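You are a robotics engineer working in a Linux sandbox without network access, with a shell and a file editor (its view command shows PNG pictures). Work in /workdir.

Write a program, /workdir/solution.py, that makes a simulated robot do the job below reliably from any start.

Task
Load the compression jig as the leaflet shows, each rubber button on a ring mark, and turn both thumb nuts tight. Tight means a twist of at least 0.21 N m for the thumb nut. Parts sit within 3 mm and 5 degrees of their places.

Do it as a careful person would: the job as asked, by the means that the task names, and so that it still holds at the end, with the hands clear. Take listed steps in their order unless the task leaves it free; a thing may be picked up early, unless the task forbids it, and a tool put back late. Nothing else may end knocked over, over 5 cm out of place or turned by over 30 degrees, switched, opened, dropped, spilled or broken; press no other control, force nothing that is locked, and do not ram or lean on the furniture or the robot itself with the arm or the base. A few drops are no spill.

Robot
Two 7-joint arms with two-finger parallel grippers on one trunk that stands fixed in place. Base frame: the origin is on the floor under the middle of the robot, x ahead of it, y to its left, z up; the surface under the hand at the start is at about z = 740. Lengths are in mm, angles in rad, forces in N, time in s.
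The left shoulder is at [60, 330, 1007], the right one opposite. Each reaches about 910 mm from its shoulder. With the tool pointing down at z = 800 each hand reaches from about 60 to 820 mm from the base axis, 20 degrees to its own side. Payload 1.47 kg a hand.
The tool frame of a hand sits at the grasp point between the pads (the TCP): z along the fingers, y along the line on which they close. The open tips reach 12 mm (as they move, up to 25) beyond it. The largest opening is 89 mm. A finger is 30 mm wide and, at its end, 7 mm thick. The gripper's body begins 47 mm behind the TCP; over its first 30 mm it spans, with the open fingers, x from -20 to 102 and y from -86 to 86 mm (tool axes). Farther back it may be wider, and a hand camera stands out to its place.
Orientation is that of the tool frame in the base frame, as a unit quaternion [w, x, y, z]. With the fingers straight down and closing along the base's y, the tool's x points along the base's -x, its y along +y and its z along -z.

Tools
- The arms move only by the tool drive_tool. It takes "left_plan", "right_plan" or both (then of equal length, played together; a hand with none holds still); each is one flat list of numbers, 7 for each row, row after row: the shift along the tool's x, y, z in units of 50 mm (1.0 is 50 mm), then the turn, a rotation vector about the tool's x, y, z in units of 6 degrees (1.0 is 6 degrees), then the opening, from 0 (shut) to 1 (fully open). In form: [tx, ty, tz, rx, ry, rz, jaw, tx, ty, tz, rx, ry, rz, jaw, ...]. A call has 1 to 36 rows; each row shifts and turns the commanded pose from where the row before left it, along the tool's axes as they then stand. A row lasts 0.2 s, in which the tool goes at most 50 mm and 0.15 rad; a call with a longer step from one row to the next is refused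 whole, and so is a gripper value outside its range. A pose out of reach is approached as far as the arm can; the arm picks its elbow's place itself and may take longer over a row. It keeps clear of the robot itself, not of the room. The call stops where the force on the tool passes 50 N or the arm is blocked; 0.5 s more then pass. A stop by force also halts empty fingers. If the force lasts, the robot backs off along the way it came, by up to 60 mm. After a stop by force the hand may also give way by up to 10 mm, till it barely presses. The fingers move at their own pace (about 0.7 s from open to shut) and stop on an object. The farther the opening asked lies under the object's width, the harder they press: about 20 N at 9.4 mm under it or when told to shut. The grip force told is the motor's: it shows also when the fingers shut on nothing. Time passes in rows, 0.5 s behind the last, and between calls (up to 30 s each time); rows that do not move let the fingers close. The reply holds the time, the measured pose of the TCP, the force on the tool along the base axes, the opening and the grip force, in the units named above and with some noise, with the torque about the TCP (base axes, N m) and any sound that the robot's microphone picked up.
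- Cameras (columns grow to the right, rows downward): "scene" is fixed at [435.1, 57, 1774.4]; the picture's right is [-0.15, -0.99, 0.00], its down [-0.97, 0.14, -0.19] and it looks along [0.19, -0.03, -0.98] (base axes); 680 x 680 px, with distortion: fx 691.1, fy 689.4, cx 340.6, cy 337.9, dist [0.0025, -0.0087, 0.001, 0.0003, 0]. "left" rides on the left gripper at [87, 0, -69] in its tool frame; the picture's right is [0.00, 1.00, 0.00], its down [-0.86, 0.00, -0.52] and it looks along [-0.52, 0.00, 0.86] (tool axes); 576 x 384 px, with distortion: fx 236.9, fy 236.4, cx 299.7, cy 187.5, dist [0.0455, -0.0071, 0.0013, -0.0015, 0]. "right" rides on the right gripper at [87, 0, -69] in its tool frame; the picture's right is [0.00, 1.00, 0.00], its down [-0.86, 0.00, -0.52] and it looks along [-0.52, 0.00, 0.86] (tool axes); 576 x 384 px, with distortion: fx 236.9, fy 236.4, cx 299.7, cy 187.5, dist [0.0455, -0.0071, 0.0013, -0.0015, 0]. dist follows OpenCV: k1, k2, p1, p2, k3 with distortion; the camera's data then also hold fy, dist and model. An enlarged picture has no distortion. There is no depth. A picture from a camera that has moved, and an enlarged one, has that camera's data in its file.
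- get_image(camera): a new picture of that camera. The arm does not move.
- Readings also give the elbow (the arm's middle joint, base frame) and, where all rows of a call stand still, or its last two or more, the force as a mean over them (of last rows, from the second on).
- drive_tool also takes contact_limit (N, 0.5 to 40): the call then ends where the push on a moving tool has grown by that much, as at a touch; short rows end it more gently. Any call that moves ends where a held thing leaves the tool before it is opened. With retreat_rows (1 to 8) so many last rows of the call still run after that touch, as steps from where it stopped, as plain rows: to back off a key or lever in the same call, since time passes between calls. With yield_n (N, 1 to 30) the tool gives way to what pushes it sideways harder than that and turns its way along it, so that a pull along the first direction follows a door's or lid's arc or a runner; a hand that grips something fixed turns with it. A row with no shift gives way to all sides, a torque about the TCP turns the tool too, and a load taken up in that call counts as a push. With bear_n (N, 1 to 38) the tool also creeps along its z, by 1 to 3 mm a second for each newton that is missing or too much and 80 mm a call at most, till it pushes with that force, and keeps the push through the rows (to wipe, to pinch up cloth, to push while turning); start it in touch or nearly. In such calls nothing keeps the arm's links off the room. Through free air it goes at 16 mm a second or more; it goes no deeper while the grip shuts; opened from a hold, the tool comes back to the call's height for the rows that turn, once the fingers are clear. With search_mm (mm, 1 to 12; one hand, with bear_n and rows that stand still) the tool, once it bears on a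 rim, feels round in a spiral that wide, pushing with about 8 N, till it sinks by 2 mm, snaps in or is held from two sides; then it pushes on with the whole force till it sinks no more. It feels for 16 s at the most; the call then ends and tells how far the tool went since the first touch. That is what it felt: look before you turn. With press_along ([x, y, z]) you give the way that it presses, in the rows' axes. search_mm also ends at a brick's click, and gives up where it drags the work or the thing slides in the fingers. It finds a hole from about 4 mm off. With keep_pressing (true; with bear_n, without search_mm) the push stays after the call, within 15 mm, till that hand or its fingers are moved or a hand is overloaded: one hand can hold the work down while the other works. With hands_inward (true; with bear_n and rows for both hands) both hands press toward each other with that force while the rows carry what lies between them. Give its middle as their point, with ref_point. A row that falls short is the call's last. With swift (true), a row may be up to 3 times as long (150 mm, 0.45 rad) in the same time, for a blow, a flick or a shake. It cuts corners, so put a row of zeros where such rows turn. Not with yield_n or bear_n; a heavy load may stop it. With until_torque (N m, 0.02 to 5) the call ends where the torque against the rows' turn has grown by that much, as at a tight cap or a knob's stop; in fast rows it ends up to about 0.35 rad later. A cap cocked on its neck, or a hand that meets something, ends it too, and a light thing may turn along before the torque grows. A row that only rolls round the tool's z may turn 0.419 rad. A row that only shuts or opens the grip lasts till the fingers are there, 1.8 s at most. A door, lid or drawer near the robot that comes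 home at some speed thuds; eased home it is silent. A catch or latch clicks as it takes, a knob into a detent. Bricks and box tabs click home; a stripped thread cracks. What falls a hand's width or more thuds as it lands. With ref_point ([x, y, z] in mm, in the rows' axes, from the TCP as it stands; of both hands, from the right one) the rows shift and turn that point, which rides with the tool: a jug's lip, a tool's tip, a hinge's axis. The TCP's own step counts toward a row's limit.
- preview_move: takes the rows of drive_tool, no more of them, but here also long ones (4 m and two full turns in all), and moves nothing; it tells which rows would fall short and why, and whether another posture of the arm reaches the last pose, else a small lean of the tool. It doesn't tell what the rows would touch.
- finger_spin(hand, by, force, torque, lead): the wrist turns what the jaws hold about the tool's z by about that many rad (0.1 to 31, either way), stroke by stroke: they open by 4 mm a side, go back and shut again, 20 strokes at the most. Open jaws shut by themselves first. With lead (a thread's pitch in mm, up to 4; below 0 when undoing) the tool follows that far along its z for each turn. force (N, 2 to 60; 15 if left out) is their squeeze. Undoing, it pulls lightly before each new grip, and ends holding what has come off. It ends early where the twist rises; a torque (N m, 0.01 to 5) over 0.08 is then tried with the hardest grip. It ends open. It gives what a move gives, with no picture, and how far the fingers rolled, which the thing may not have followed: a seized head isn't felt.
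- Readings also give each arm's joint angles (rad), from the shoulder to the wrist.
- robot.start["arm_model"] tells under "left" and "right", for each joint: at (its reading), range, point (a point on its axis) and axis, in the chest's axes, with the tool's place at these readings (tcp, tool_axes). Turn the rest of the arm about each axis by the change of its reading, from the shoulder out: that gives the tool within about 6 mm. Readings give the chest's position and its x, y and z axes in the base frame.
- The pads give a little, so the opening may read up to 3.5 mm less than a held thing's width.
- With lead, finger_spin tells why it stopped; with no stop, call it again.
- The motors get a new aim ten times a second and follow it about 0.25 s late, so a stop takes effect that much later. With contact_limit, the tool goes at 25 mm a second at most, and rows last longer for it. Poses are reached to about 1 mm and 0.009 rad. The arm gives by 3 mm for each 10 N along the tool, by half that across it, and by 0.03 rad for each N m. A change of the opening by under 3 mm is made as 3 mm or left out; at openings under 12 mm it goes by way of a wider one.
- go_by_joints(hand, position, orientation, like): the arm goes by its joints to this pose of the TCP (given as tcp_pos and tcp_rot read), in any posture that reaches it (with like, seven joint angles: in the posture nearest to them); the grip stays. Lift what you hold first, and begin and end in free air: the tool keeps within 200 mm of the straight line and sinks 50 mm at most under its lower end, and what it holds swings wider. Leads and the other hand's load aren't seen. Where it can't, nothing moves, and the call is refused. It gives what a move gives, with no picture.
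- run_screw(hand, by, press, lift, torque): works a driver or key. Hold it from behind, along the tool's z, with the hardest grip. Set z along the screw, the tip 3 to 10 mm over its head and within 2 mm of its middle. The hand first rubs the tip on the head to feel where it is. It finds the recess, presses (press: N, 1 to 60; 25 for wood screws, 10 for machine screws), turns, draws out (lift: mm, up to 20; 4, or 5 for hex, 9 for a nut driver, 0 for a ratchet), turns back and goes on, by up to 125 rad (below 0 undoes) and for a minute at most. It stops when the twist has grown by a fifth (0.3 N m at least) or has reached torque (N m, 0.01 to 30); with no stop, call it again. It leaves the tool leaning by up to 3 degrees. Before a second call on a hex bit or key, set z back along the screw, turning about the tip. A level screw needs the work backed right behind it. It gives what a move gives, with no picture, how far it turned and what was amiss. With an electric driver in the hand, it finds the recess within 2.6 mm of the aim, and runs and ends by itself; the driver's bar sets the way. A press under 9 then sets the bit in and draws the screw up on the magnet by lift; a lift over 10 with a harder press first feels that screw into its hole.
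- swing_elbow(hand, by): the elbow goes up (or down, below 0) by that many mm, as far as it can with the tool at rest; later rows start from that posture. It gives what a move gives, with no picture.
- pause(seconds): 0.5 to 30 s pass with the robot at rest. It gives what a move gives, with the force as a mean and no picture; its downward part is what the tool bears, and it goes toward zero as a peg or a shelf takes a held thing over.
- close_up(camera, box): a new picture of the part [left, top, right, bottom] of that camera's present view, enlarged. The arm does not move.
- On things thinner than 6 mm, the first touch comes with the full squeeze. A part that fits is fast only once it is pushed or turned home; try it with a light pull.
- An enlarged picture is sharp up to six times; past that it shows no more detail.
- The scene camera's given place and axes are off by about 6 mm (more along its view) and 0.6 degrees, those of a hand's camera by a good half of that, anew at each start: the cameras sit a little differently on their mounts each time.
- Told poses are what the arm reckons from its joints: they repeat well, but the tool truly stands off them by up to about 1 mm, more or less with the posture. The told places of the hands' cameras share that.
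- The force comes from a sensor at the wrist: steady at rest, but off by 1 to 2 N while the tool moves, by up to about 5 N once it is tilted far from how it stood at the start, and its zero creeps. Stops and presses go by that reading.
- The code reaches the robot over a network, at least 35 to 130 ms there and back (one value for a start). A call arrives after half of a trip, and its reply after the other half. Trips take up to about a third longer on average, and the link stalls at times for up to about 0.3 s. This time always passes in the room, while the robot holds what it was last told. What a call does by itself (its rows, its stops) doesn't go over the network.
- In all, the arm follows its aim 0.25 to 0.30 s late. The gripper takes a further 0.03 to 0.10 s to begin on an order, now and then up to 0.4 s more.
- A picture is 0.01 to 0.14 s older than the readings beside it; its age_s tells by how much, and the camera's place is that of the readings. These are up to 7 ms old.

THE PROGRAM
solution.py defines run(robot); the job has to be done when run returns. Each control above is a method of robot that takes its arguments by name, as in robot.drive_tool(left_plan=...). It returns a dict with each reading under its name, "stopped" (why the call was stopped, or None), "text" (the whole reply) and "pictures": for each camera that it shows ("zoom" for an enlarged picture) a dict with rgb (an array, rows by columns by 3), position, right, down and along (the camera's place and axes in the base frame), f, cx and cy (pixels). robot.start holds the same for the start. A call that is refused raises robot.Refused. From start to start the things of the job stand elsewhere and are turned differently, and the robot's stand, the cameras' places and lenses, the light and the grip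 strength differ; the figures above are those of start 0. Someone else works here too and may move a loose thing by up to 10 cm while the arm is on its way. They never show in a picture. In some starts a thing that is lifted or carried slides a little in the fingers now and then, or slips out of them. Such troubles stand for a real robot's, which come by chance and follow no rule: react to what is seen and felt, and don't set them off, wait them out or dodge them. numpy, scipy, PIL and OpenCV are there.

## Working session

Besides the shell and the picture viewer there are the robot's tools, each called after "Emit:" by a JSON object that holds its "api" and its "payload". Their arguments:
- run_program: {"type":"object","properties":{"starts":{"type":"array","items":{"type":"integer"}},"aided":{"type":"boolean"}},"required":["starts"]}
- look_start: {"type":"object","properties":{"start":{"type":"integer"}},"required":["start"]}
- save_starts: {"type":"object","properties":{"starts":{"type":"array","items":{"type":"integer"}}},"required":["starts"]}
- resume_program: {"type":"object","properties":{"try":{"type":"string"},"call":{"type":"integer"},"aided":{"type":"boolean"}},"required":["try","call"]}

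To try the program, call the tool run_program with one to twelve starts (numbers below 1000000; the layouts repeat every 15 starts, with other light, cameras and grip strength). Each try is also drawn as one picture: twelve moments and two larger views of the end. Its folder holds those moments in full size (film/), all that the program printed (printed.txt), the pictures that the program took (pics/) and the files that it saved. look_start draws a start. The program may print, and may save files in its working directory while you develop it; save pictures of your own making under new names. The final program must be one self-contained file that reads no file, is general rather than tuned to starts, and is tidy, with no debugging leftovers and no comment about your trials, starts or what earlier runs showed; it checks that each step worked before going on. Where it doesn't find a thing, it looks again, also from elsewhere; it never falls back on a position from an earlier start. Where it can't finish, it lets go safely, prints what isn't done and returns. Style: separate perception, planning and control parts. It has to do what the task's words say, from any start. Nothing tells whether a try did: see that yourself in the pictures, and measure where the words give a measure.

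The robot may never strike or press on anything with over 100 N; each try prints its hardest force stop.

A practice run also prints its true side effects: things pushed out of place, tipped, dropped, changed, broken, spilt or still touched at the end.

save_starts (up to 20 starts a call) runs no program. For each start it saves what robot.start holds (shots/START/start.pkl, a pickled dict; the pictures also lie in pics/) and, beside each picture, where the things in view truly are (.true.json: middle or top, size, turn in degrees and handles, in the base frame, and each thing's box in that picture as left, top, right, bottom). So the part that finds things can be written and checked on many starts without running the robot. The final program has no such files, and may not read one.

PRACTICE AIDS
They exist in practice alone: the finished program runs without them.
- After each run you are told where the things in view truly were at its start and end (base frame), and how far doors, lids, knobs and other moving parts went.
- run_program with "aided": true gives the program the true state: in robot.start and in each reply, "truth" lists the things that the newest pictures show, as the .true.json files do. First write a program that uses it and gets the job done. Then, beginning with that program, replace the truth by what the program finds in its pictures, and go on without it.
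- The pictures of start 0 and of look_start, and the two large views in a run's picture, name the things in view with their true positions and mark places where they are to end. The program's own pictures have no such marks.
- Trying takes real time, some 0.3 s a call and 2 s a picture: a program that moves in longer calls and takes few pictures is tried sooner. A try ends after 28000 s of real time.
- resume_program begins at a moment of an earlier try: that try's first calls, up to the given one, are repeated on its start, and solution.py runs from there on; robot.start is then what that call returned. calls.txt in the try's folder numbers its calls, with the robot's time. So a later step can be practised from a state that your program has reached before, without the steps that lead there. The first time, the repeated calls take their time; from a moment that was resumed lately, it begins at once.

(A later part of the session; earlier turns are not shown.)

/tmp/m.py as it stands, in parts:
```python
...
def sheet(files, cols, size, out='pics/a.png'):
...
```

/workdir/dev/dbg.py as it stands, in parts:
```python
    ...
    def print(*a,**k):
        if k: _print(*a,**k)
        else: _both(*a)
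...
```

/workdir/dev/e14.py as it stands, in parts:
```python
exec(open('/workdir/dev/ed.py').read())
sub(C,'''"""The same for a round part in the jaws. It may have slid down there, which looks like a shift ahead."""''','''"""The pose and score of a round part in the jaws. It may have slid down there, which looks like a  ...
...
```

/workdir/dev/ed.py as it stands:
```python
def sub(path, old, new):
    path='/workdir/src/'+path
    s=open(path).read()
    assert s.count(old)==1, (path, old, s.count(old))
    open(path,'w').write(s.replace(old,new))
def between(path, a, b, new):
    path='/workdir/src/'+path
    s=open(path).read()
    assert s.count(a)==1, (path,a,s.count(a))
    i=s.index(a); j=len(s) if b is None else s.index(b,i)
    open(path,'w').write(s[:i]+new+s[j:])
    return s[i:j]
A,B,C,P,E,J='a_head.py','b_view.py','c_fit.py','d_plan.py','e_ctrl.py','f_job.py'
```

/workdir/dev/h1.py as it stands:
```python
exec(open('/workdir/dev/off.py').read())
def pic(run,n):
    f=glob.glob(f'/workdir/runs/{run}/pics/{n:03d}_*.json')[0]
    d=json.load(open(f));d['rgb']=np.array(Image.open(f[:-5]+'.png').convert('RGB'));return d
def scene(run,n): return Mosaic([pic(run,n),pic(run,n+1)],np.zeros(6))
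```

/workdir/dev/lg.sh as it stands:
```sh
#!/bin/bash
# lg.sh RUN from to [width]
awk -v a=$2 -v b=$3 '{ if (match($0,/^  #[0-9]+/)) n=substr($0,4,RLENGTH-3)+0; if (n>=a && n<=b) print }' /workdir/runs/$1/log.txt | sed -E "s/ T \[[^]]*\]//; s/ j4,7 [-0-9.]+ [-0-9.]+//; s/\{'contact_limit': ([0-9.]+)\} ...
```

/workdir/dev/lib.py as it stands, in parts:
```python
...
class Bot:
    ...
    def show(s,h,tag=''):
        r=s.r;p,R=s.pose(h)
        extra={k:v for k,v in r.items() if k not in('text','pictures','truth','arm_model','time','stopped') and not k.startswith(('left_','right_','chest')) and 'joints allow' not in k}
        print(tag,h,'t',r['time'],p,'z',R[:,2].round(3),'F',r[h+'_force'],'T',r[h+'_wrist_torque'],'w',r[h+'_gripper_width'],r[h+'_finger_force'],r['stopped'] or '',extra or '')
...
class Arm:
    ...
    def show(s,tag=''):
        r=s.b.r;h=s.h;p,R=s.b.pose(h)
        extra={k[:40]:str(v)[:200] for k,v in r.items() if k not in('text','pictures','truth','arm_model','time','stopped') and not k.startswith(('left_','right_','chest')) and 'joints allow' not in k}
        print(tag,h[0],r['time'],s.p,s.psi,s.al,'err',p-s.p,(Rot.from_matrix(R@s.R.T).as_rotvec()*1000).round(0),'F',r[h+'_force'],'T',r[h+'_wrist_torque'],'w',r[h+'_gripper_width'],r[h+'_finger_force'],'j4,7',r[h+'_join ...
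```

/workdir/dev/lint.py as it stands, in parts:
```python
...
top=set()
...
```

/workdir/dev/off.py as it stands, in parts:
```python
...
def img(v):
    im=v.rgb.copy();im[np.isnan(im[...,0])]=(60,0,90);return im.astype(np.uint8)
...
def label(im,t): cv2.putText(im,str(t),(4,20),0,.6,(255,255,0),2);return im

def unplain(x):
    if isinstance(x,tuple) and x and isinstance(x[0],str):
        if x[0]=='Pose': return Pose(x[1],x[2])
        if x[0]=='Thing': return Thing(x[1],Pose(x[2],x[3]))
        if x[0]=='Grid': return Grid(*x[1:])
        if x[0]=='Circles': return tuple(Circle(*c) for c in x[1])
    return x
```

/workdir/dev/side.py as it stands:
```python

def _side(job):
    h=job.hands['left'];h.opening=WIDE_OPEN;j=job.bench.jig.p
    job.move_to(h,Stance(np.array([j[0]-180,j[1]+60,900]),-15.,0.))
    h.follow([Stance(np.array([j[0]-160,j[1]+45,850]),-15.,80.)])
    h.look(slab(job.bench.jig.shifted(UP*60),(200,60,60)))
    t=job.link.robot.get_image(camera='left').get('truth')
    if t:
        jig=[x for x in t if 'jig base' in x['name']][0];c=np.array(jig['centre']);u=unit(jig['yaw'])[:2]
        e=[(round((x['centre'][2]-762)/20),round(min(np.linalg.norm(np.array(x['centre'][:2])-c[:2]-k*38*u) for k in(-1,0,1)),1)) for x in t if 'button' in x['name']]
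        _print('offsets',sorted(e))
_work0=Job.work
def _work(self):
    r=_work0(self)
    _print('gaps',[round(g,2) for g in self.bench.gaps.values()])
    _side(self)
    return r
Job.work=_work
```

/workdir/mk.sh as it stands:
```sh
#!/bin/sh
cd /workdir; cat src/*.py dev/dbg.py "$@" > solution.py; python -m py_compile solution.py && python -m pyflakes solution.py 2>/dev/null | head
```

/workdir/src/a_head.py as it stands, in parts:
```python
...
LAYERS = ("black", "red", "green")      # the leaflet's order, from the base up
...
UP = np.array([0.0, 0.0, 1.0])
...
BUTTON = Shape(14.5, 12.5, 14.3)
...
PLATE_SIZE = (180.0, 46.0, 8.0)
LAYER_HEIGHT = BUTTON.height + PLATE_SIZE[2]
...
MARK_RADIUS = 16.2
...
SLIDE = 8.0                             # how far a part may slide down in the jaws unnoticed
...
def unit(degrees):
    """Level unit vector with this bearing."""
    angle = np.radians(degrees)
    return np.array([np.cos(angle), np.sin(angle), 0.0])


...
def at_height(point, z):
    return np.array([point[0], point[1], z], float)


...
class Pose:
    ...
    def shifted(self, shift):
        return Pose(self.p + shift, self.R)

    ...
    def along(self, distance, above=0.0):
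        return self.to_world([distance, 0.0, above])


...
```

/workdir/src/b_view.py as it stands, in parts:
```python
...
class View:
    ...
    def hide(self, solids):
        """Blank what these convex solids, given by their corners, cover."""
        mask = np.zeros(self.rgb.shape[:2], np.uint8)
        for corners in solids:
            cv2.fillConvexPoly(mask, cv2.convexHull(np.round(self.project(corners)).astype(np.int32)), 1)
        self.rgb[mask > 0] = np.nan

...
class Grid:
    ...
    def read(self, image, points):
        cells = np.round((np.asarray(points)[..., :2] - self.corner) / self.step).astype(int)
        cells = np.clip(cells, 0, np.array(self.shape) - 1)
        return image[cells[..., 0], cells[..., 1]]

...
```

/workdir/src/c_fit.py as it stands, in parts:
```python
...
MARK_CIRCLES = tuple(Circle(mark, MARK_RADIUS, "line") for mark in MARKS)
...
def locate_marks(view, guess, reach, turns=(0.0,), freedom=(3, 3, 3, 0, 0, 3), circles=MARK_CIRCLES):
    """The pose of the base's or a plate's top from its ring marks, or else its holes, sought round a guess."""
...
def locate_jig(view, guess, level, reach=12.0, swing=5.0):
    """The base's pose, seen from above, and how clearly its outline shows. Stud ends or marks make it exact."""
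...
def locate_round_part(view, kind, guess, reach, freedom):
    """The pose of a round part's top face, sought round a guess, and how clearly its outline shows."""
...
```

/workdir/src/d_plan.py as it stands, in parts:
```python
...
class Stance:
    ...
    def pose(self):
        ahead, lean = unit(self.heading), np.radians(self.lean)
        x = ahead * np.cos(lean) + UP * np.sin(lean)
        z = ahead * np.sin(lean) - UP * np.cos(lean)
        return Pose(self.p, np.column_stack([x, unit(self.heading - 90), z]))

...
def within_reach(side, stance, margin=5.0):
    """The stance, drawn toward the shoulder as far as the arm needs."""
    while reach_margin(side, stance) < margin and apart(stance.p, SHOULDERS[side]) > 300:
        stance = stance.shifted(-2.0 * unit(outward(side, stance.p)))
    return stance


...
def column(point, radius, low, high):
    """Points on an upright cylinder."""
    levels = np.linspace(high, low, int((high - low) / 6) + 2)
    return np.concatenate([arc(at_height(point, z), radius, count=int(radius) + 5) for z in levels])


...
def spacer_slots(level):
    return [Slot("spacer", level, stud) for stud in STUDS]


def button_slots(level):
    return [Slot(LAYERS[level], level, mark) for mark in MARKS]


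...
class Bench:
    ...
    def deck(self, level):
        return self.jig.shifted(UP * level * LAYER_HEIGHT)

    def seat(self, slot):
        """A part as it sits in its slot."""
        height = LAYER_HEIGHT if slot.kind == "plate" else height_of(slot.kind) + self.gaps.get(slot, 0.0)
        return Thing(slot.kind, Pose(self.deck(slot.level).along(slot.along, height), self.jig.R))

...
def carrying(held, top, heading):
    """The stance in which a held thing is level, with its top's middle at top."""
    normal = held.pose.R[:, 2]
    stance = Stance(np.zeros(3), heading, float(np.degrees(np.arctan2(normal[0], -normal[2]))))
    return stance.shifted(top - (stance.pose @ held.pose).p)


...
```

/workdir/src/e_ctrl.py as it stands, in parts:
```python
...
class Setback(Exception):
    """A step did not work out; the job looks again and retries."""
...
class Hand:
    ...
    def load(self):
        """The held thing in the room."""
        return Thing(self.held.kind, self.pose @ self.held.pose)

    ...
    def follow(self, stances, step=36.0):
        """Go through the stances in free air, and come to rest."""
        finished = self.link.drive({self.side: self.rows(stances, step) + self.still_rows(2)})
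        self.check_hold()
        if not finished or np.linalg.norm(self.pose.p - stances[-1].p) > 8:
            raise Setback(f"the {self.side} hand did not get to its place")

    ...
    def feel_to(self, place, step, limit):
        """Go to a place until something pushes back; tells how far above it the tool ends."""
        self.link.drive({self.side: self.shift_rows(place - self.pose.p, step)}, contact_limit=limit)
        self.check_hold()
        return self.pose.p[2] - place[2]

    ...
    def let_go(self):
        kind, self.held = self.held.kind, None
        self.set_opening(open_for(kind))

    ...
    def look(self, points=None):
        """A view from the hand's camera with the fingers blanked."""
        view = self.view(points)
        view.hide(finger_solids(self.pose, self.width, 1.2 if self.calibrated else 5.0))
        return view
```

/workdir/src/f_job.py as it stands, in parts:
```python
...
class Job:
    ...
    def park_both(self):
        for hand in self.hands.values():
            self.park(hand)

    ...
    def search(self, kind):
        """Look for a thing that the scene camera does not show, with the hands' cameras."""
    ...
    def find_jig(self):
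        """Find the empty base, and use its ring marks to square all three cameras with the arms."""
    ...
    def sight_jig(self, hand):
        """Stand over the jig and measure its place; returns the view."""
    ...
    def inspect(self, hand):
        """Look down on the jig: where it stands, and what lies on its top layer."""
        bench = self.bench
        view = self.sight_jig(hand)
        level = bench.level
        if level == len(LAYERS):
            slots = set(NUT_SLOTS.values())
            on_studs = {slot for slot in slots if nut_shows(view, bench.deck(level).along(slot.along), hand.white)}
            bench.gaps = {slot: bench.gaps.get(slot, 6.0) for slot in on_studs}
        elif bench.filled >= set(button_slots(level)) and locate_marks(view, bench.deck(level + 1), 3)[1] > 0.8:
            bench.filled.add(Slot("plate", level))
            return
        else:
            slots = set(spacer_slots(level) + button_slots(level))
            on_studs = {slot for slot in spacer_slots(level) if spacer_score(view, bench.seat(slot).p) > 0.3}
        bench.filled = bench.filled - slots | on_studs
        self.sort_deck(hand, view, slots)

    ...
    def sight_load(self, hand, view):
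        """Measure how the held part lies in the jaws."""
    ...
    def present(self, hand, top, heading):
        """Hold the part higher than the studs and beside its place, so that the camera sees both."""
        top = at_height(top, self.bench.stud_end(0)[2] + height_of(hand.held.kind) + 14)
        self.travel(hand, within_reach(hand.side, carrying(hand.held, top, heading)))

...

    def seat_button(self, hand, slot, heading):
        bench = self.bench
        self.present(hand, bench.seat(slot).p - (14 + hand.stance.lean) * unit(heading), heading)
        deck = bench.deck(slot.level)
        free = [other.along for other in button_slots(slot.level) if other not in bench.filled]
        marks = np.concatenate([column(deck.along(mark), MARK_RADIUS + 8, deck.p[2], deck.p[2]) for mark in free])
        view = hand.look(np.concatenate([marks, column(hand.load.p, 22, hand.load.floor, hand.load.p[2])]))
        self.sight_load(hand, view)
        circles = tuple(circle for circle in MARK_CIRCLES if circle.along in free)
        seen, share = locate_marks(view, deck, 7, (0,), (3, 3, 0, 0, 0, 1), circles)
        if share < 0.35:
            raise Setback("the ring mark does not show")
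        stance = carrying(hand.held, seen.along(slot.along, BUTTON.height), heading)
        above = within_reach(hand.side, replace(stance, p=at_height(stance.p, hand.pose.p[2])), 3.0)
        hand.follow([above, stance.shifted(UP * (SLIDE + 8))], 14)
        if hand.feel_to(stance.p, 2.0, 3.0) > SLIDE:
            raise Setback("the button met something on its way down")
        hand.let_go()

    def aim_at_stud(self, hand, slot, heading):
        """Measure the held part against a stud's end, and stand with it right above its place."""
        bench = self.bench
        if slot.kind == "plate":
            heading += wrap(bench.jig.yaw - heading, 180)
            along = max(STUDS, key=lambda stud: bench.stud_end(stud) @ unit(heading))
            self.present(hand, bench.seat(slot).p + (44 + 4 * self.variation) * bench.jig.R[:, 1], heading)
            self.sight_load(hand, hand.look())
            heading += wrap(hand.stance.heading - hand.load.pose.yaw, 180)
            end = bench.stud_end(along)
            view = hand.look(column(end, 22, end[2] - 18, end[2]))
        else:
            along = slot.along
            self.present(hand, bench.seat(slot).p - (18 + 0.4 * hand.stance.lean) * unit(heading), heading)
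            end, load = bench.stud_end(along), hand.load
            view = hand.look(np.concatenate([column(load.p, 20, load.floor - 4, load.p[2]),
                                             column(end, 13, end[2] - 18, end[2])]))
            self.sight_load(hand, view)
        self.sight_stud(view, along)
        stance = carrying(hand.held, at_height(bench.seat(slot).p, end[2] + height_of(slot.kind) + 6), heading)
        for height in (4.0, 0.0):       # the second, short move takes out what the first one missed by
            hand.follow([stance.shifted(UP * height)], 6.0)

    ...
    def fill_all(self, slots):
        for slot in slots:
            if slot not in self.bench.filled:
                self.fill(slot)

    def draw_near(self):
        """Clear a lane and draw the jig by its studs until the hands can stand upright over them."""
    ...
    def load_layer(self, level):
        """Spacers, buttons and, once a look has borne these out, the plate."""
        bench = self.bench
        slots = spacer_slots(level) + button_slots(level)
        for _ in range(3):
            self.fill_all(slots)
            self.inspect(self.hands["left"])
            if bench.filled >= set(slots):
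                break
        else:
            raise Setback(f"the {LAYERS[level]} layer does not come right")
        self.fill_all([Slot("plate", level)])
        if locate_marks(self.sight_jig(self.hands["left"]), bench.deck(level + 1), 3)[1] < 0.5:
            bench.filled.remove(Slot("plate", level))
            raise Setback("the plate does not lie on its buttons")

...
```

```bash
cd /workdir; cat > dev/t24.py <<'E'
import sys,glob,re,numpy as np
np.set_printoptions(precision=2,suppress=True,linewidth=200)
num=lambda s:[float(x) for x in re.findall(r'-?\d+\.?\d*',s)]
rows=[]
tcp=lambda l:np.array(num(re.search(r'\[[^]]*\]',l).group(0)))
for d in sorted(sum([glob.glob(a) for a in sys.argv[1:]],[])):
    if '049_start4029' in d: continue
    L=open(d+'/log.txt').read().split('\n')
    jig=None;moves={};seen={};pred={}
    for i,l in enumerate(L):
        if '= locate_jig' in l: jig=num(l)[:4]
        m=re.match(r'    = plan_filling (\w) (black|red|green)\(.*?\)>\((\d+),(-?\d+)\) l(\d+) h(-?\d+)/(-?\d+)',l)
        if m:
            k=int(round((int(m.group(4))-jig[1])/38));key=(m.group(2),k);moves[key]=(m.group(1),int(m.group(5)),int(m.group(7)))
        m=re.match(r'    = locate_held_part (black|red|green) ',l)
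        if m and '= locate_marks' in L[i+1] and 'drive' in L[i+4]:
            b=np.array(num(l)[:3]);mk=num(L[i+1]);u=np.array([np.cos(np.radians(jig[3]+mk[8])),np.sin(np.radians(jig[3]+mk[8]))])
            mark=np.array(mk[:2])+38*key[1]*u
            t0=tcp(L[i-2]);f=np.array(num(re.search(r'F \[[^]]*\]',L[i+3]).group(0)))
            pred[key]=[(b+tcp(L[i+j])-t0)-[*mark,mk[2]+12.5] for j in (2,3,4)]+[f,'stopped' in L[i+3]]
        m=re.match(r'    = locate_round_part (black|red|green) ',l)
        if m and jig:
            p=np.array(num(l)[:2])-jig[:2];u=np.array([np.cos(np.radians(jig[3])),np.sin(np.radians(jig[3]))])
            k=int(round(p@u/38));seen[(m.group(1),k)]=p-k*38*u
    for key,o in seen.items():
        if key in moves and key in pred:
            s,lean,h=moves[key];P=pred[key]
            rows.append((s=='r',key[1],lean,h,*o,*P[0],*P[1],*P[2],*P[3],P[4]))
R=np.array(rows)
for r in (1,0):
  for k in(-1,0,1):
    m=R[(R[:,0]==r)&(R[:,1]==k)]
    if len(m):
        print('right' if r else 'left',k,len(m),'seen',m[:,4:6].mean(0),m[:,4:6].std(0),'\n   above',m[:,6:9].mean(0),m[:,6:9].std(0),'down',m[:,9:12].mean(0),m[:,9:12].std(0),'opened',m[:,12:15].mean(0),'\n   rest',(m[:,4:6]-m[:,9:11]).mean(0),(m[:,4:6]-m[:,9:11]).std(0),'F',m[:,15:18].mean(0),'stop',m[:,18].mean())
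print(np.percentile(np.hypot(*R[:,4:6].T),[50,90,99,100]))
E
python dev/t24.py 'runs/042*' 'runs/049*'
```

```text
right -1 39 seen [ 0.22 -0.34] [0.87 0.8 ] 
   above [-0.19 -0.01 15.84] [0.3  0.43 0.37] down [0.05 0.03 0.05] [0.43 0.4  0.29] opened [0.06 0.01 0.02] 
   rest [ 0.17 -0.37] [0.64 0.71] F [-0.06  0.06  0.36] stop 0.0
right 0 51 seen [ 0.53 -0.78] [0.64 0.68] 
   above [-0.04  0.03 15.87] [0.38 0.36 0.42] down [0.09 0.1  0.21] [0.4  0.4  0.57] opened [0.08 0.09 0.17] 
   rest [ 0.44 -0.88] [0.58 0.67] F [-0.02  0.03  0.26] stop 0.0196078431372549
right 1 47 seen [ 0.46 -0.81] [0.47 0.68] 
   above [-0.11  0.09 15.87] [0.36 0.39 0.41] down [ 0.05 -0.03  0.1 ] [0.41 0.44 0.29] opened [ 0.01 -0.04  0.06] 
   rest [ 0.41 -0.78] [0.5  0.62] F [-0.1   0.07  0.42] stop 0.02127659574468085
left -1 12 seen [0.41 0.57] [0.57 0.49] 
   above [-0.15 -0.03 15.65] [0.5  0.35 0.36] down [0.18 0.18 0.28] [0.41 0.57 0.34] opened [0.17 0.1  0.08] 
   rest [0.23 0.39] [0.7  0.41] F [-0.23  0.26  0.09] stop 0.0
left 1 4 seen [ 0.79 -0.4 ] [0.56 0.48] 
   above [ 0.09 -0.33 15.98] [0.5  0.25 0.31] down [0.24 0.02 0.1 ] [0.26 0.36 0.3 ] opened [ 0.27 -0.    0.03] 
   rest [ 0.54 -0.43] [0.49 0.25] F [-0.4  -0.05  0.05] stop 0.0
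[1.13 1.77 2.33 2.38]
```

```bash
cd /workdir; cat > dev/t25.py <<'E'
exec(open('/workdir/dev/h1.py').read())
allr=[]
for d in sorted(sum([glob.glob(a) for a in sys.argv[1:]],[])):
    run=d[5:]
    if '049_start4029' in d: continue
    V=load(run);res={}
    for n,v in V.items():
        bs=[a[1] for a in v.args if a[0]=='locate_round_part' and a[1][0] in LAYERS]
        js=[a[1] for a in v.args if a[0]=='locate_jig']
        if len(bs)==3 and js:
            level=js[0][1];jig,_=locate_jig(v,unplain(js[0][0]),level);deck=jig.shifted(UP*level*LAYER_HEIGHT)
            seen,share=locate_marks(v,deck,3,(0,),(3,3,0,0,0,1))
            o=[]
            for b in bs:
                p=locate_round_part(v,b[0],unplain(b[1]),2,(2,2,0,0,0,0))[0].p
                k=int(round((p-jig.p)@jig.R[:,0]/38))
                o.append((k,*(p-deck.along(38*k))[:2],*(p-seen.along(38*k))[:2],share))
            res[level]=sorted(o)
    a=np.array(sum(res.values(),[]));allr.append(a)
    print(run,'vs studs',np.hypot(a[:,1],a[:,2]).round(1),a[:,1:3].mean(0),'| vs rings',np.hypot(a[:,3],a[:,4]).round(1),a[:,3:5].mean(0),a[::3,5])
a=np.concatenate(allr)
for k in(-1,0,1): print(k,a[a[:,0]==k][:,1:5].mean(0),a[a[:,0]==k][:,1:5].std(0))
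print(np.percentile(np.hypot(a[:,1],a[:,2]),[50,90,99,100]),np.percentile(np.hypot(a[:,3],a[:,4]),[50,90,99,100]))
E
python dev/t25.py 'runs/042*' 'runs/049*'
```

```text
042_start5100 vs studs [0.5 1.2 0.5 0.8 0.6 0.8 0.9 1.7 0.5] [ 0.62 -0.23] | vs rings [0.5 1.2 0.5 0.4 0.4 0.9 0.1 1.  0.5] [0.21 0.01] [0.92 0.82 0.79]
042_start5101 vs studs [1.3 1.9 0.9 1.8 0.8 2.4 0.  0.7 0.6] [ 0.64 -0.37] | vs rings [1.2 1.8 0.9 1.4 0.8 1.6 0.6 0.7 0.4] [ 0.43 -0.08] [0.76 0.86 0.83]
042_start5102 vs studs [1.4 1.7 0.6 1.3 2.  0.4 1.  0.9 0.1] [ 0.4  -0.57] | vs rings [1.2 1.8 0.8 0.2 0.9 0.8 0.4 0.6 0.5] [ 0.21 -0.4 ] [0.93 0.82 0.8 ]
042_start5103 vs studs [1.3 0.4 1.3 0.9 0.8 0.5 0.4 0.1 1.3] [0.35 0.04] | vs rings [1.2 0.4 1.2 0.3 0.5 0.6 0.7 0.9 0.4] [0.01 0.03] [1.   0.86 0.73]
042_start5104 vs studs [1.9 1.5 0.5 0.5 1.3 1.  1.  0.9 1.7] [ 0.63 -0.6 ] | vs rings [1.8 1.7 0.7 1.3 1.9 1.1 1.1 1.  1.3] [ 0.96 -0.55] [0.86 0.89 0.84]
042_start5105 vs studs [1.1 1.6 1.  1.1 1.1 1.7 1.2 1.2 0.4] [ 0.16 -0.51] | vs rings [1.3 1.7 1.  1.5 1.4 1.9 1.2 1.1 0.4] [ 0.07 -0.68] [0.98 0.89 0.78]
042_start5106 vs studs [1.3 1.6 0.5 1.5 1.8 1.3 1.6 1.7 2.3] [ 0.31 -1.01] | vs rings [1.1 1.6 0.4 0.9 1.1 0.6 0.9 1.  1.5] [ 0.31 -0.53] [0.97 0.84 0.89]
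042_start5107 vs studs [0.6 1.2 1.3 1.1 1.4 1.4 1.6 1.  1. ] [ 0.57 -0.72] | vs rings [0.6 1.  1.2 0.3 0.6 0.6 1.5 1.2 0.9] [ 0.37 -0.58] [0.93 0.85 0.76]
042_start5108 vs studs [0.8 1.4 0.7 1.4 2.3 1.6 1.6 1.3 2.3] [ 0.65 -0.92] | vs rings [0.8 1.3 0.7 0.4 1.3 1.2 0.7 0.7 1.4] [ 0.35 -0.37] [0.96 0.82 0.84]
042_start5109 vs studs [1.5 1.3 0.9 0.9 0.7 1.2 0.5 1.3 0.9] [ 0.2  -0.68] | vs rings [1.5 1.3 0.9 0.2 1.1 0.5 0.4 1.4 1.1] [ 0.36 -0.49] [0.73 0.84 0.83]
042_start5110 vs studs [1.1 1.5 0.9 0.9 1.5 1.6 1.4 0.5 1.1] [ 0.34 -0.77] | vs rings [0.9 1.7 1.1 0.7 1.3 0.9 0.8 0.9 1.1] [ 0.56 -0.37] [0.99 0.89 0.8 ]
042_start5111 vs studs [1.1 1.  0.7 2.1 1.1 1.5 0.7 0.2 1.4] [0.68 0.36] | vs rings [1.  0.8 0.7 1.5 0.4 0.9 1.4 0.5 0.7] [0.39 0.41] [0.94 0.94 0.85]
049_start4009 vs studs [1.7 1.2 1.1 0.9 1.7 1.2 1.4 2.2 0.3] [ 0.54 -0.38] | vs rings [1.8 1.2 1.1 0.4 1.  1.1 1.2 1.7 0.5] [ 0.09 -0.57] [0.93 0.87 0.78]
049_start4043 vs studs [0.7 1.4 1.1 1.3 1.1 1.4 2.1 1.5 2.2] [ 0.51 -1.14] | vs rings [0.8 1.4 1.  1.5 1.2 1.4 1.5 0.7 1.6] [ 0.61 -0.8 ] [0.9  0.91 0.89]
049_start5106 vs studs [1.1 1.1 1.  1.2 1.9 1.7 1.1 2.  1.8] [ 0.15 -1.12] | vs rings [0.9 1.3 1.2 0.5 1.4 1.2 0.3 1.6 1.1] [ 0.28 -0.66] [0.97 0.91 0.84]
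049_start5111 vs studs [0.5 0.6 0.2 1.4 0.9 0.8 0.2 0.7 1.1] [ 0.45 -0.24] | vs rings [0.4 0.6 0.2 0.6 0.8 0.3 1.  0.4 0.4] [0.07 0.25] [0.86 0.83 0.82]
049_start6012 vs studs [0.7 0.6 0.5 1.7 1.2 1.  0.9 1.2 1.8] [ 0.03 -0.71] | vs rings [0.4 1.  0.6 1.5 0.5 0.2 2.  0.3 0.9] [-0.47 -0.27] [0.93 0.8  0.81]
-1 [ 0.27 -0.13  0.15  0.1 ] [0.82 0.83 0.79 0.63]
0 [ 0.53 -0.78  0.38 -0.55] [0.64 0.68 0.62 0.69]
1 [ 0.48 -0.78  0.31 -0.55] [0.49 0.67 0.45 0.56]
[1.14 1.77 2.32 2.36] [0.95 1.51 1.91 1.97]
```

```bash
cd /workdir; grep -n -A32 "^def locate_held_part" src/c_fit.py; sed -n '/^def calibrate_mount/,$p' src/c_fit.py | tail -14
```

```text
324:def locate_held_part(view, load, ahead):
325-    """The pose and score of a round part in the jaws. It may have slid down there, which looks like a shift ahead."""
326-    pose, score = locate_round_part(view, load.kind, load.pose, 8, (4, 4, 0, 0, 0, 0))
327-    ray = pose.p - view.camera.p
328-    sunk = ((pose.p - load.p) @ ahead) * ray[2] / (ray @ ahead)
329-    top = view.lift(pose.p, load.p[2] - (min(sunk, SLIDE) if sunk > 1.5 else 0.0))
330-    return Pose(top - 0.5 * ((top - load.p) @ ahead) * ahead, pose.R), score
331-
332-
333-def spacer_score(view, top):
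334-    """How clearly a spacer shows that sits on a stud with its top's middle here."""
335-    shape = SHAPES["spacer"]
336-    return match_outline(view, top, [arc(top, shape.radius - 0.2)], 3.0, 0.8 * view.pixel_size(top))[1]
337-
338-
339-def nut_shows(view, foot, white):
340-    """Whether a nut sits on the stud that comes out of the top plate here."""
341-    found = find_kind(view, Grid(foot, 40, 0.7), "nut", foot[2] + 4, white, 0.75)
342-    return any(apart(nut.p, foot) < 10 for nut in found)
343-
344-
345-def stud_depth(view, nut):
346-    """How deep the stud's end lies under a nut's top, by its far edge as it shows in the bore; or None."""
347-    away = bearing(nut.p - view.camera.p)
348-    depths = np.arange(0.5, 11.3, 0.05)
349-    edges = arc(nut.p, STUD_FACE, away - 25, away + 25, 21) - UP * depths[:, None, None]
350-    blue = tone(view.sample(edges))[..., 2].mean(1)     # steel reflects it and brass does not
351-    rises = np.nan_to_num(ndimage.gaussian_filter1d(blue, 4.0, order=1, mode="nearest"))
352-    return float(depths[rises.argmax()]) if rises.max() > 0.035 else None
353-
354-
355-def pad_edges(opening):
356-    """Two straight edges of each finger's pad in the tool's frame: one across its tip and one up its back."""

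    def cost(x):
        of_marks, of_pads = misses(x)
        softened = np.sign(of_pads) * np.sqrt(2 * np.hypot(1, of_pads / 0.15) - 2)
        return np.concatenate([0.25 * of_marks, 0.7 * softened, x])

    x = np.zeros(10)
    for span in (16.0, 5.0, 2.0):
        fingers.mount = unpack(x)[0]
        pads = [(edge, trace_pad(fingers.stand_at(fingers.told), edge, span)) for edge in pad_edges(opening)]
        x = least_squares(cost, x).x
    return (*unpack(x), max(float(np.median(abs(miss))) for miss in misses(x)))
```

```bash
cd /workdir; cat > /tmp/e.py <<'E'
exec(open('/workdir/dev/ed.py').read())
sub(C,'''def nut_shows(view, foot, white):''','''def plate_shows(view, top):
    """Whether a plate lies with its top here. The ring marks of the layer below differ in nothing but their height."""
    seen, share = locate_marks(view, top, 3)
    return share > 0.6 and abs(seen.p[2] - top.p[2]) < PLATE_SIZE[2] / 2


def nut_shows(view, foot, white):''')
sub(J,'''        elif bench.filled >= set(button_slots(level)) and locate_marks(view, bench.deck(level + 1), 3)[1] > 0.8:''',
'''        elif bench.filled >= set(button_slots(level)) and plate_shows(view, bench.deck(level + 1)):''')
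sub(J,'''        if locate_marks(self.sight_jig(self.hands["left"]), bench.deck(level + 1), 3)[1] < 0.5:''',
'''        if not plate_shows(self.sight_jig(self.hands["left"]), bench.deck(level + 1)):''')
between(J,'''    def seat_button(self, hand, slot, heading):''','''    def aim_at_stud(''','''    def sight_mark(self, hand, slot, deck, reach):
        """Measure the held button against the free ring marks; returns the deck's pose and how well they show."""
        free = [other.along for other in button_slots(slot.level) if other not in self.bench.filled]
        marks = np.concatenate([column(deck.along(mark), MARK_RADIUS + 8, deck.p[2], deck.p[2]) for mark in free])
        view = hand.look(np.concatenate([marks, column(hand.load.p, 22, hand.load.floor, hand.load.p[2])]))
        self.sight_load(hand, view)
        view.hide([column(hand.load.p, BUTTON.radius + 1, hand.load.floor - 1, hand.load.p[2])])
        circles = tuple(circle for circle in MARK_CIRCLES if circle.along in free)
        return locate_marks(view, deck, reach, (0,), (3, 3, 0, 0, 0, 1), circles)

    def seat_button(self, hand, slot, heading):
        """Stand the held button on its ring mark, aiming at that first from afar and then from close by."""
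        bench = self.bench
        self.present(hand, bench.seat(slot).p - (14 + hand.stance.lean) * unit(heading), heading)
        deck, share = self.sight_mark(hand, slot, bench.deck(slot.level), 7)
        if share < 0.35:
            raise Setback("the ring mark does not show")
        stance = carrying(hand.held, deck.along(slot.along, BUTTON.height), heading)
        above = within_reach(hand.side, replace(stance, p=at_height(stance.p, hand.pose.p[2])), 3.0)
        hand.follow([above, stance.shifted(UP * (SLIDE + 8))], 14)
        closer, share = self.sight_mark(hand, slot, deck, 2)
        stance = carrying(hand.held, (closer if share > 0.2 else deck).along(slot.along, BUTTON.height), heading)
        for height in (3.0, 0.0):       # the second, short move takes out what the first one missed by
            left = hand.feel_to(stance.p + UP * height, 2.0, 3.0)
            if left > 1.5:
                break
        if left + height > SLIDE:
            raise Setback("the button met something on its way down")
        hand.let_go()

''')
E
python /tmp/e.py
cat > dev/x8.py <<'E'

# stop once the three layers are loaded
def _proceed(self):
    b=self.bench
    if not self.ready: self.find_jig()
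    if b.level==0: self.fill_all(spacer_slots(0))
    while b.level<3:
        self.draw_near();self.load_layer(b.level)
    self.park_both()
Job.proceed=_proceed
E
./mk.sh dev/x8.py dev/side.py; sed -i 's/round(g,2) for g/round(float(g),2) for g/; s/round(min(np.linalg.norm(np.array(x\[.centre.\]\[:2\])-c\[:2\]-k\*38\*u) for k in(-1,0,1)),1)/round(float(min(np.linalg.norm(np.array(x["centre"][:2])-c[:2]-k*38*u) for k in(-1,0,1))),1)/' dev/side.py; ./mk.sh dev/x8.py dev/side.py; python dev/lint.py; tail -12 dev/side.py
```

```text
undefined top x
undefined top y
2424 lines
    t=job.link.robot.get_image(camera='left').get('truth')
    if t:
        jig=[x for x in t if 'jig base' in x['name']][0];c=np.array(jig['centre']);u=unit(jig['yaw'])[:2]
        e=[(round((x['centre'][2]-762)/20),round(float(min(np.linalg.norm(np.array(x["centre"][:2])-c[:2]-k*38*u) for k in(-1,0,1))),1)) for x in t if 'button' in x['name']]
        _print('offsets',sorted(e))
_work0=Job.work
def _work(self):
    r=_work0(self)
    _print('gaps',[round(float(g),2) for g in self.bench.gaps.values()])
    _side(self)
    return r
Job.work=_work
```

Emit:
{"api": "run_program", "payload": {"starts": [4029,4043,5106,5108]}}

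```text
start 4029: the program ran to its end; ended at 697 s after 389 calls; force stops 0; side effects: none; picture: runs/050_start4029/film.png
truly, at the start (base frame, mm): jig base middle [758.0, -15.0, 785.0], turned -90.0 degrees; rubber button middle [571.0, -190.0, 746.0], turned -86.0 degrees; rubber button middle [674.0, -238.0, 746.0], turned -97.0 degrees; rubber button middle [782.0, -329.0, 746.0], turned -109.0 degrees; spacer ring middle [680.0, -42.0, 745.0], turned -102.0 degrees; spacer ring middle [678.0, 24.0, 745.0], turned -90.0 degrees; steel plate middle [559.0, 199.0, 758.0], turned -87.0 degrees; rubber button middle [616.0, -254.0, 746.0], turned -97.0 degrees; rubber button middle [683.0, -300.0, 746.0], turned -57.0 degrees; rubber button middle [740.0, -177.0, 746.0], turned -66.0 degrees; spacer ring middle [536.0, 2.0, 745.0], turned -118.0 degrees; spacer ring middle [599.0, 62.0, 745.0], turned -66.0 degrees; steel plate middle [639.0, 204.0, 758.0], turned -87.0 degrees; rubber button middle [699.0, -359.0, 746.0], turned -111.0 degrees; rubber button middle [665.0, -189.0, 746.0], turned -105.0 degrees; rubber button middle [792.0, -178.0, 746.0], turned -107.0 degrees
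truly, at the end (base frame, mm): jig base middle [720.0, -3.0, 785.0], turned -89.0 degrees; rubber button middle [719.0, -41.0, 762.0], turned -115.0 degrees; rubber button middle [719.0, 35.0, 762.0], turned 24.0 degrees; rubber button middle [719.0, -3.0, 762.0], turned -38.0 degrees; spacer ring middle [720.0, -75.0, 761.0], turned -101.0 degrees; spacer ring middle [719.0, 70.0, 761.0], turned -85.0 degrees; steel plate middle [720.0, -3.0, 813.0], turned -89.0 degrees; rubber button middle [720.0, 34.0, 782.0], turned -26.0 degrees; rubber button middle [721.0, -4.0, 782.0], turned 14.0 degrees; rubber button middle [722.0, -42.0, 782.0], turned -6.0 degrees; spacer ring middle [720.0, 69.0, 801.0], turned -108.0 degrees; spacer ring middle [719.0, 69.0, 781.0], turned -55.0 degrees; steel plate middle [720.0, -3.0, 793.0], turned -89.0 degrees; rubber button middle [720.0, -4.0, 803.0], turned -40.0 degrees; rubber button middle [720.0, 34.0, 803.0], turned -34.0 degrees; rubber button middle [720.0, -41.0, 803.0], turned -47.0 degrees
gaps []
real 688 s, cpu 33 s

start 4043: the program ran to its end; ended at 655 s after 379 calls; force stops 0; side effects: none; picture: runs/050_start4043/film.png
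truly, at the start (base frame, mm): jig base middle [758.0, -15.0, 785.0], turned -90.0 degrees; rubber button middle [575.0, -173.0, 746.0], turned -92.0 degrees; rubber button middle [705.0, -248.0, 746.0], turned -91.0 degrees; rubber button middle [741.0, -340.0, 746.0], turned -63.0 degrees; spacer ring middle [688.0, 24.0, 745.0], turned -97.0 degrees; spacer ring middle [646.0, 73.0, 745.0], turned -85.0 degrees; steel plate middle [623.0, 195.0, 758.0], turned -78.0 degrees; rubber button middle [596.0, -239.0, 746.0], turned -96.0 degrees; rubber button middle [681.0, -300.0, 746.0], turned -108.0 degrees; rubber button middle [738.0, -186.0, 746.0], turned -87.0 degrees; spacer ring middle [540.0, 77.0, 745.0], turned -119.0 degrees; spacer ring middle [593.0, 13.0, 745.0], turned -127.0 degrees; steel plate middle [701.0, 211.0, 758.0], turned -78.0 degrees; rubber button middle [596.0, -314.0, 746.0], turned -92.0 degrees; rubber button middle [805.0, -237.0, 746.0], turned -82.0 degrees; rubber button middle [755.0, -252.0, 746.0], turned -100.0 degrees
truly, at the end (base frame, mm): jig base middle [719.0, 0.0, 785.0], turned -90.0 degrees; rubber button middle [720.0, -38.0, 762.0], turned -132.0 degrees; rubber button middle [720.0, 38.0, 762.0], turned -20.0 degrees; rubber button middle [718.0, -1.0, 762.0], turned 8.0 degrees; spacer ring middle [719.0, 72.0, 761.0], turned -107.0 degrees; spacer ring middle [719.0, 72.0, 781.0], turned -64.0 degrees; steel plate middle [720.0, -1.0, 793.0], turned -90.0 degrees; rubber button middle [719.0, 37.0, 782.0], turned -26.0 degrees; rubber button middle [717.0, -1.0, 782.0], turned -38.0 degrees; rubber button middle [718.0, -41.0, 782.0], turned -26.0 degrees; spacer ring middle [719.0, 72.0, 801.0],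 turned -109.0 degrees; spacer ring middle [719.0, -72.0, 801.0], turned -136.0 degrees; steel plate middle [719.0, -1.0, 772.0], turned -90.0 degrees; rubber button middle [719.0, 37.0, 803.0], turned -12.0 degrees; rubber button middle [719.0, -39.0, 803.0], turned -22.0 degrees; rubber button middle [720.0, -1.0, 803.0], turned -40.0 degrees
gaps []
real 585 s, cpu 32 s

start 5106: the program ran to its end; ended at 1581 s after 914 calls; force stops 0; side effects: none; picture: runs/050_start5106/film.png
truly, at the start (base frame, mm): jig base middle [758.0, -15.0, 785.0], turned -90.0 degrees; rubber button middle [606.0, -165.0, 746.0], turned -103.0 degrees; rubber button middle [553.0, -204.0, 746.0], turned -90.0 degrees; rubber button middle [816.0, -202.0, 746.0], turned -91.0 degrees; spacer ring middle [553.0, 113.0, 745.0], turned -65.0 degrees; spacer ring middle [674.0, -7.0, 745.0], turned -97.0 degrees; steel plate middle [623.0, 236.0, 758.0], turned -97.0 degrees; rubber button middle [639.0, -224.0, 746.0], turned -85.0 degrees; rubber button middle [703.0, -243.0, 746.0], turned -89.0 degrees; rubber button middle [755.0, -191.0, 746.0], turned -92.0 degrees; spacer ring middle [631.0, 65.0, 745.0], turned -106.0 degrees; spacer ring middle [692.0, 88.0, 745.0], turned -92.0 degrees; steel plate middle [702.0, 226.0, 758.0], turned -97.0 degrees; rubber button middle [689.0, -342.0, 746.0], turned -90.0 degrees; rubber button middle [691.0, -159.0, 746.0], turned -91.0 degrees; rubber button middle [769.0, -268.0, 746.0], turned -98.0 degrees
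truly, at the end (base frame, mm): jig base middle [719.0, -3.0, 785.0], turned -90.0 degrees; rubber button middle [720.0, -41.0, 762.0], turned -143.0 degrees; rubber button middle [721.0, 34.0, 762.0], turned -20.0 degrees; rubber button middle [719.0, -3.0, 762.0], turned -31.0 degrees; spacer ring middle [719.0, 68.0, 801.0], turned -57.0 degrees; spacer ring middle [719.0, -75.0, 761.0], turned -102.0 degrees; steel plate middle [722.0, -2.0, 823.0], turned -88.0 degrees; rubber button middle [719.0, 35.0, 782.0], turned -16.0 degrees; rubber button middle [720.0, -3.0, 782.0], turned -29.0 degrees; rubber button middle [720.0, -43.0, 783.0], turned -32.0 degrees; spacer ring middle [719.0, 69.0, 781.0], turned -106.0 degrees; spacer ring middle [719.0, 70.0, 761.0], turned -92.0 degrees; steel plate middle [719.0, -4.0, 772.0], turned -90.0 degrees; rubber button middle [720.0, 36.0, 803.0], turned -10.0 degrees; rubber button middle [720.0, -4.0, 803.0], turned -42.0 degrees; rubber button middle [719.0, -41.0, 803.0], turned -31.0 degrees
#305 Setback: the spacer part has left the left hand
#406 Setback: the plate does not lie on its buttons
#446 Setback: no spacer part is in sight
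#482 Setback: no spacer part is in sight
#518 Setback: no spacer part is in sight
#561 Setback: no spacer part is in sight
#601 Setback: no spacer part is in sight
#641 Setback: no spacer part is in sight
#677 Setback: no spacer part is in sight
#716 Setback: no spacer part is in sight
#753 Setback: no spacer part is in sight
#796 Setback: no spacer part is in sight
#836 Setback: no spacer part is in sight
#872 Setback: no spacer part is in sight
#909 Setback: no spacer part is in sight
gaps []
#913 Not done: the nuts are not tight; parts not in the jig: 3 green, 2 spacer, 2 nut, 1 plate
real 1477 s, cpu 283 s

start 5108: the program ran to its end; ended at 668 s after 380 calls; force stops 0; side effects: none; picture: runs/050_start5108/film.png
truly, at the start (base frame, mm): jig base middle [758.0, -15.0, 785.0], turned -90.0 degrees; rubber button middle [575.0, -173.0, 746.0], turned -92.0 degrees; rubber button middle [705.0, -248.0, 746.0], turned -91.0 degrees; rubber button middle [741.0, -340.0, 746.0], turned -63.0 degrees; spacer ring middle [688.0, 24.0, 745.0], turned -97.0 degrees; spacer ring middle [646.0, 73.0, 745.0], turned -85.0 degrees; steel plate middle [623.0, 195.0, 758.0], turned -78.0 degrees; rubber button middle [596.0, -239.0, 746.0], turned -96.0 degrees; rubber button middle [681.0, -300.0, 746.0], turned -108.0 degrees; rubber button middle [738.0, -186.0, 746.0], turned -87.0 degrees; spacer ring middle [540.0, 77.0, 745.0], turned -119.0 degrees; spacer ring middle [593.0, 13.0, 745.0], turned -127.0 degrees; steel plate middle [701.0, 211.0, 758.0], turned -78.0 degrees; rubber button middle [596.0, -314.0, 746.0], turned -92.0 degrees; rubber button middle [805.0, -237.0, 746.0], turned -82.0 degrees; rubber button middle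 [755.0, -252.0, 746.0], turned -100.0 degrees
truly, at the end (base frame, mm): jig base middle [721.0, -1.0, 785.0], turned -90.0 degrees; rubber button middle [721.0, -40.0, 762.0], turned -132.0 degrees; rubber button middle [721.0, 37.0, 762.0], turned -21.0 degrees; rubber button middle [720.0, -2.0, 762.0], turned 7.0 degrees; spacer ring middle [720.0, 70.0, 781.0], turned -64.0 degrees; steel plate middle [721.0, -2.0, 793.0], turned -90.0 degrees; rubber button middle [720.0, 37.0, 782.0], turned -27.0 degrees; rubber button middle [719.0, -2.0, 782.0], turned -39.0 degrees; rubber button middle [721.0, -40.0, 782.0], turned -27.0 degrees; spacer ring middle [720.0, 70.0, 801.0], turned -110.0 degrees; spacer ring middle [720.0, -73.0, 801.0], turned -136.0 degrees; steel plate middle [720.0, -1.0, 772.0], turned -90.0 degrees; rubber button middle [722.0, 35.0, 803.0], turned -13.0 degrees; rubber button middle [720.0, -40.0, 803.0], turned -23.0 degrees; rubber button middle [721.0, -3.0, 803.0], turned -41.0 degrees; spacer ring middle [720.0, -73.0, 761.0], turned -82.0 degrees
gaps []
real 601 s, cpu 29 s
```

```bash
cd /workdir; sh dev/lg.sh 050_start5106 296 412 200 | grep -vE "^ #[0-9]+ (swing|[lr] n[0-9]+ .*w [0-9.]+ [0-9.]+ $)" | cut -c1-200
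```

```text
 = plan_filling l spacer(554,112)>(719,69) l4 h-20/-19 d0 r18.7/12.1
 #301 look l f237
 = upright spa(552,113)0.80 | 
 #303 l n6 [552.7 112.9 766.9] F [-0.1, 0.1, -0.1] w 34.5 0.0 cl4.0 
 #305 l n4 [552.5 113.1 792. ] F [-0.4, 0.2, -0.5] w 0.0 17.2 STOP4 the held thing left the t
!! Setback: the spacer part has left the left hand
 #310 look r f437
 = jig [719.08 -2.55 756. ] 90.3 [-0.1 0.17 0. ] [0. 0. 0.18] q0.70
 = spacer_score q0.59
 = spacer_score q0.14
 = find_round_parts 
 = find_hints gre(703,-110)0.00 nut(661,-1)0.00 spa(676,-6)0.00
 = find_hints bla(705,-95)0.00 bla(726,-99)0.00 nut(639,-2)0.00 spa(706,-94)0.00 spa(726,-100)0.00 spa(654,-9)0.00 spa(717,82)0.00
 = confirm_hint spa(706,-94)0.00 [712.87 -106.28 749.4 ]
 = confirm_hint spa(726,-100)0.00 [713.9 -106.17 749.4 ]
 = survey_bench nut(634,-3)0.98 nut(557,-104)0.98 gre(768,-266)0.95 gre(689,-339)0.94 gre(690,-158)0.94 spa(553,113)0.83 pla(624,234)0.63 bas(734,2)0.56 | 6 hints red(576,-454)0.00 nut(602,285)0.00 bl
 = plan_filling l spacer(553,113)>(718,69) l4 h-20/-19 d0 r19.1/12.1
 #316 look l f237
 = upright spa(552,114)0.81 | 
 #318 l n6 [551.7 113. 767.6] F [-0.2, 0.4, -0.3] w 34.1 0.1 cl4.0 
 #323 look l f741
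 = held_part spacer [700.51 75. 852.8 ] [0.2 0.08 -0. ] q0.60
 = stud [718.79 69.44 829.5 ] [0.07 -0.01 0. ] q0.79
 #326 l n9 [719.1 69.6 850.7] F [-0.4, 0.4, -0.9] w 23.1 23.2 cl5.0 
 #327 l n6 [719. 69.4 832.3] F [-0.3, 0.3, -0.7] w 23.1 22.8 cl7.0 
 #328 l n7 [718.5 69. 825. ] F [-0.4, 0.1, -0.8] w 23.1 22.8 cl5.0 
 = plan_filling r green(768,-266)>(719,-40) l8 h10/70 d0 r20.0/8.3
 #334 look r f237
 = upright gre(769,-268)0.90 | 
 #336 r n7 [768.4 -267.9 768. ] F [-0.2, 0.3, 0.3] w 38.7 0.1 cl4.0 
 #341 look r f316
 = held_part green [710.85 -61.1 857.3 ] [0.19 0.78 -0. ] q0.33
 = marks [719.26 -3.46 797. ] [-0.91 -0.11 0. ] [0. 0. 0.26] q0.99
 #343 look r f366
 = held_part green [721.2 -41.32 825.1 ] [0.19 -1.47 0.01] q0.28
 = marks [719.58 -3.44 797. ] [0.01 -0.32 0. ] [0. 0. 0.04] q0.74
 #344 r n7 [718.7 -42.3 828. ] F [-0.2, 0.3, -0.2] w 27.6 22.7 cl3.0 
 #345 r n2 [718.9 -42.2 825.4] F [-0.2, 0.1, -0.1] w 27.6 23.4 cl3.0 
 = plan_filling r green(690,-158)>(719,-2) l16 h20/70 d0 r19.5/9.7
 #350 look r f237
 = upright gre(691,-159)0.89 | 
 #352 r n7 [689.8 -160.1 770.4] F [-0.3, 0.5, 0.1] w 38.4 0.0 cl4.0 
 #357 look r f433
 = held_part green [709.46 -30.46 856.1 ] [0.12 -0.35 0. ] q0.34
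 = marks [719.22 -3.23 797. ] [-0.67 -0.07 0. ] [0. 0. 0.26] q1.00
 #359 look r f560
 = held_part green [717.47 -3.51 825.7 ] [-0.1 1.02 -0. ] q0.34
 = marks [719.43 -2.97 797. ] [0.26 -0.21 0. ] [0. 0. -0.06] q0.49
 #360 r n7 [719.9 -4.4 830.7] F [-0.2, 0.2, -0.3] w 27.6 22.8 cl3.0 
 #361 r n2 [719. -4.7 827.7] F [-0.3, 0.3, -0.2] w 27.6 23.0 cl3.0 
 = plan_filling r green(689,-339)>(718,35) l24 h0/80 d0 r20.0/9.3
 #366 look r f237
 = upright gre(690,-342)0.88 | 
 #368 r n7 [685.9 -342.5 770.3] F [-0.3, 0.2, 0.1] w 38.4 0.1 cl4.0 
 #373 look r f575
 = held_part green [712.09 -1.9 855.69] [0.02 0.79 -0. ] q0.39
 = marks [719.04 -3.17 797. ] [-0.61 0.12 0. ] [0. 0. -0.] q1.00
 #375 look r f928
 = held_part green [718.21 35.33 825.83] [-0.06 -0.11 0. ] q0.41
 = marks [719.03 -3.14 797. ] [0.03 0.01 0. ] [0. 0. -0.] q0.33
 #376 r n7 [719. 30.4 830.6] F [-0.2, 0.4, -0.1] w 27.6 23.3 cl3.0 
 #377 r n2 [719.4 31.8 827.7] F [-0.4, 0.5, 0.0] w 27.6 22.8 cl3.0 
 #383 look l f427
 = jig [719.32 -2.53 756. ] 90.1 [0.03 -0.18 0. ] [0. 0. -0.2] q0.67
 = marks [718.99 -2.7 814.96] [-0.17 0.33 -2.54] [0. 0. -0.36] q0.18
 = spacer_score q0.59
 = spacer_score q0.62
 = find_round_parts gre(719,-3)0.95 gre(719,-41)0.93 gre(721,35)0.92 spa(720,-74)0.55
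 = find_hints nut(661,-2)0.00 spa(676,-5)0.00
 = find_hints bla(727,-98)0.00 gre(702,-55)0.00 gre(703,49)0.00 nut(640,-2)0.00 spa(727,-99)0.00 spa(706,-96)0.00 spa(655,-6)0.00 spa(697,5)0.00 spa(717,92)0.00
 = round_part green [719.71 -3.45 809.5 ] [0.39 -0.22 0. ] q0.86
 = round_part green [719.2 -40.97 809.5 ] [-0.12 0.05 0. ] q0.88
 = round_part green [720.39 35.49 809.5 ] [-0.34 0.22 0. ] q0.87
 = plan_filling l plate(623,234)>(719,-2) l20 h-96/-89 d0 r20.0/20.0
 #386 look l f237
 = plate [623.08 236.82 761.42] [2.31 0.95 -0.58] [-0.06 0.13 -0.47] q0.69 False
 #388 l n6 [623.8 245. 774.7] F [-0.7, 0.5, -0.7] w 55.6 0.1 cl4.0 
 #393 look l f237
 = marks [673.54 -0.81 851.83] [-0.13 -0.23 -0.41] [-0.05 0.1 -0.33] q0.83
 #394 look l f953
 = stud [721.08 -72.95 829.5 ] [1.66 1.57 0. ] q0.67
 #397 l n9 [721.9 6.7 851.2] F [-0.4, 0.1, -2.4] w 46.0 23.1 cl5.0 STOP9 the force on the tool cha
 #398 l n4 [721.9 6.7 851.2] F [-3.2, 1.5, 3.6] w 46.0 23.2 cl9.0 
 #399 l n2 [720.8 8.2 839.6] F [-1.3, 2.1, -2.6] w 46.0 22.7 {'bear_n': 5.0, 'search_mm': 4.0, 'press_along': [-0.33989030054849734, -0.0012199939000304971, 0.9404642976785118]} STOP2 it sank and bear
 #400 l n1 [720.8 8.2 839.6] F [-1.5, 1.4, -3.2] w 46.0 22.6 cl7.0 
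 #401 l n8 [721.2 8.3 839.4] F [-0.3, 0.6, -2.3] w 46.0 23.0 cl5.0 STOP5 the force on the tool cha
 #406 look l f426
 = jig [720. -6.75 756. ] 90.1 [-5.79 0.99 0. ] q0.56
 = marks [721.87 -2.25 820.18] [4.5 -1.87 2.68] [0. 0. 1.75] q0.39
!! Setback: the plate does not lie on its buttons
 #410 look l f424
 = jig [721.66 -2.46 756. ] 92.1 [4.29 -1.66 0. ] [0. 0. 2.06] q0.62
 = marks [722.25 -0.74 823.43] [1.7 -0.65 5.93] [0. 0. -0.21] q0.46
 = spacer_score q0.12
 = spacer_score q0.11
 = find_round_parts 
 = find_hints nut(662,-4)0.00 spa(677,-6)0.00 spa(723,69)0.00
 = find_hints nut(641,-2)0.00 spa(761,-27)0.00 spa(655,-2)0.00 spa(678,-24)0.00 spa(719,97)0.00 spa(720,-108)0.00
 = confirm_hint spa(761,-27)0.00 None
 = confirm_hint spa(678,-24)0.00 None
 = confirm_hint spa(719,97)0.00 None
 = confirm_hint spa(720,-108)0.00 None
 = survey_bench nut(634,-3)0.98 nut(557,-104)0.98 bas(748,8)0.50 | 5 hints red(576,-454)0.00 spa(472,-26)0.00 spa(840,366)0.00
 = confirm_hint spa(472,-26)0.00 None
 = confirm_hint spa(840,366)0.00 None
 = survey_bench nut(634,-3)0.98 nut(557,-104)0.98 bas(748,8)0.50 | 6 hints spa(925,-347)0.00 red(576,-454)0.00 spa(774,16)0.00
 = confirm_hint spa(925,-347)0.00 None
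 = confirm_hint spa(774,16)0.00 None
```

```bash
cd /workdir; cat > /tmp/v.py <<'E'
exec(open('/workdir/dev/h1.py').read())
V=load(sys.argv[1],hide=False)
ns=[n for n,v in V.items() if int(sys.argv[2])<=n<=int(sys.argv[3]) and any(a[0]=='locate_jig' for a in v.args)]
print(ns)
sheet([label(img(V[n]),n) for n in ns[:6]],2,'a',760)
E
python /tmp/v.py 050_start5106 280 420
```

```text
[310, 383, 406, 410]
```

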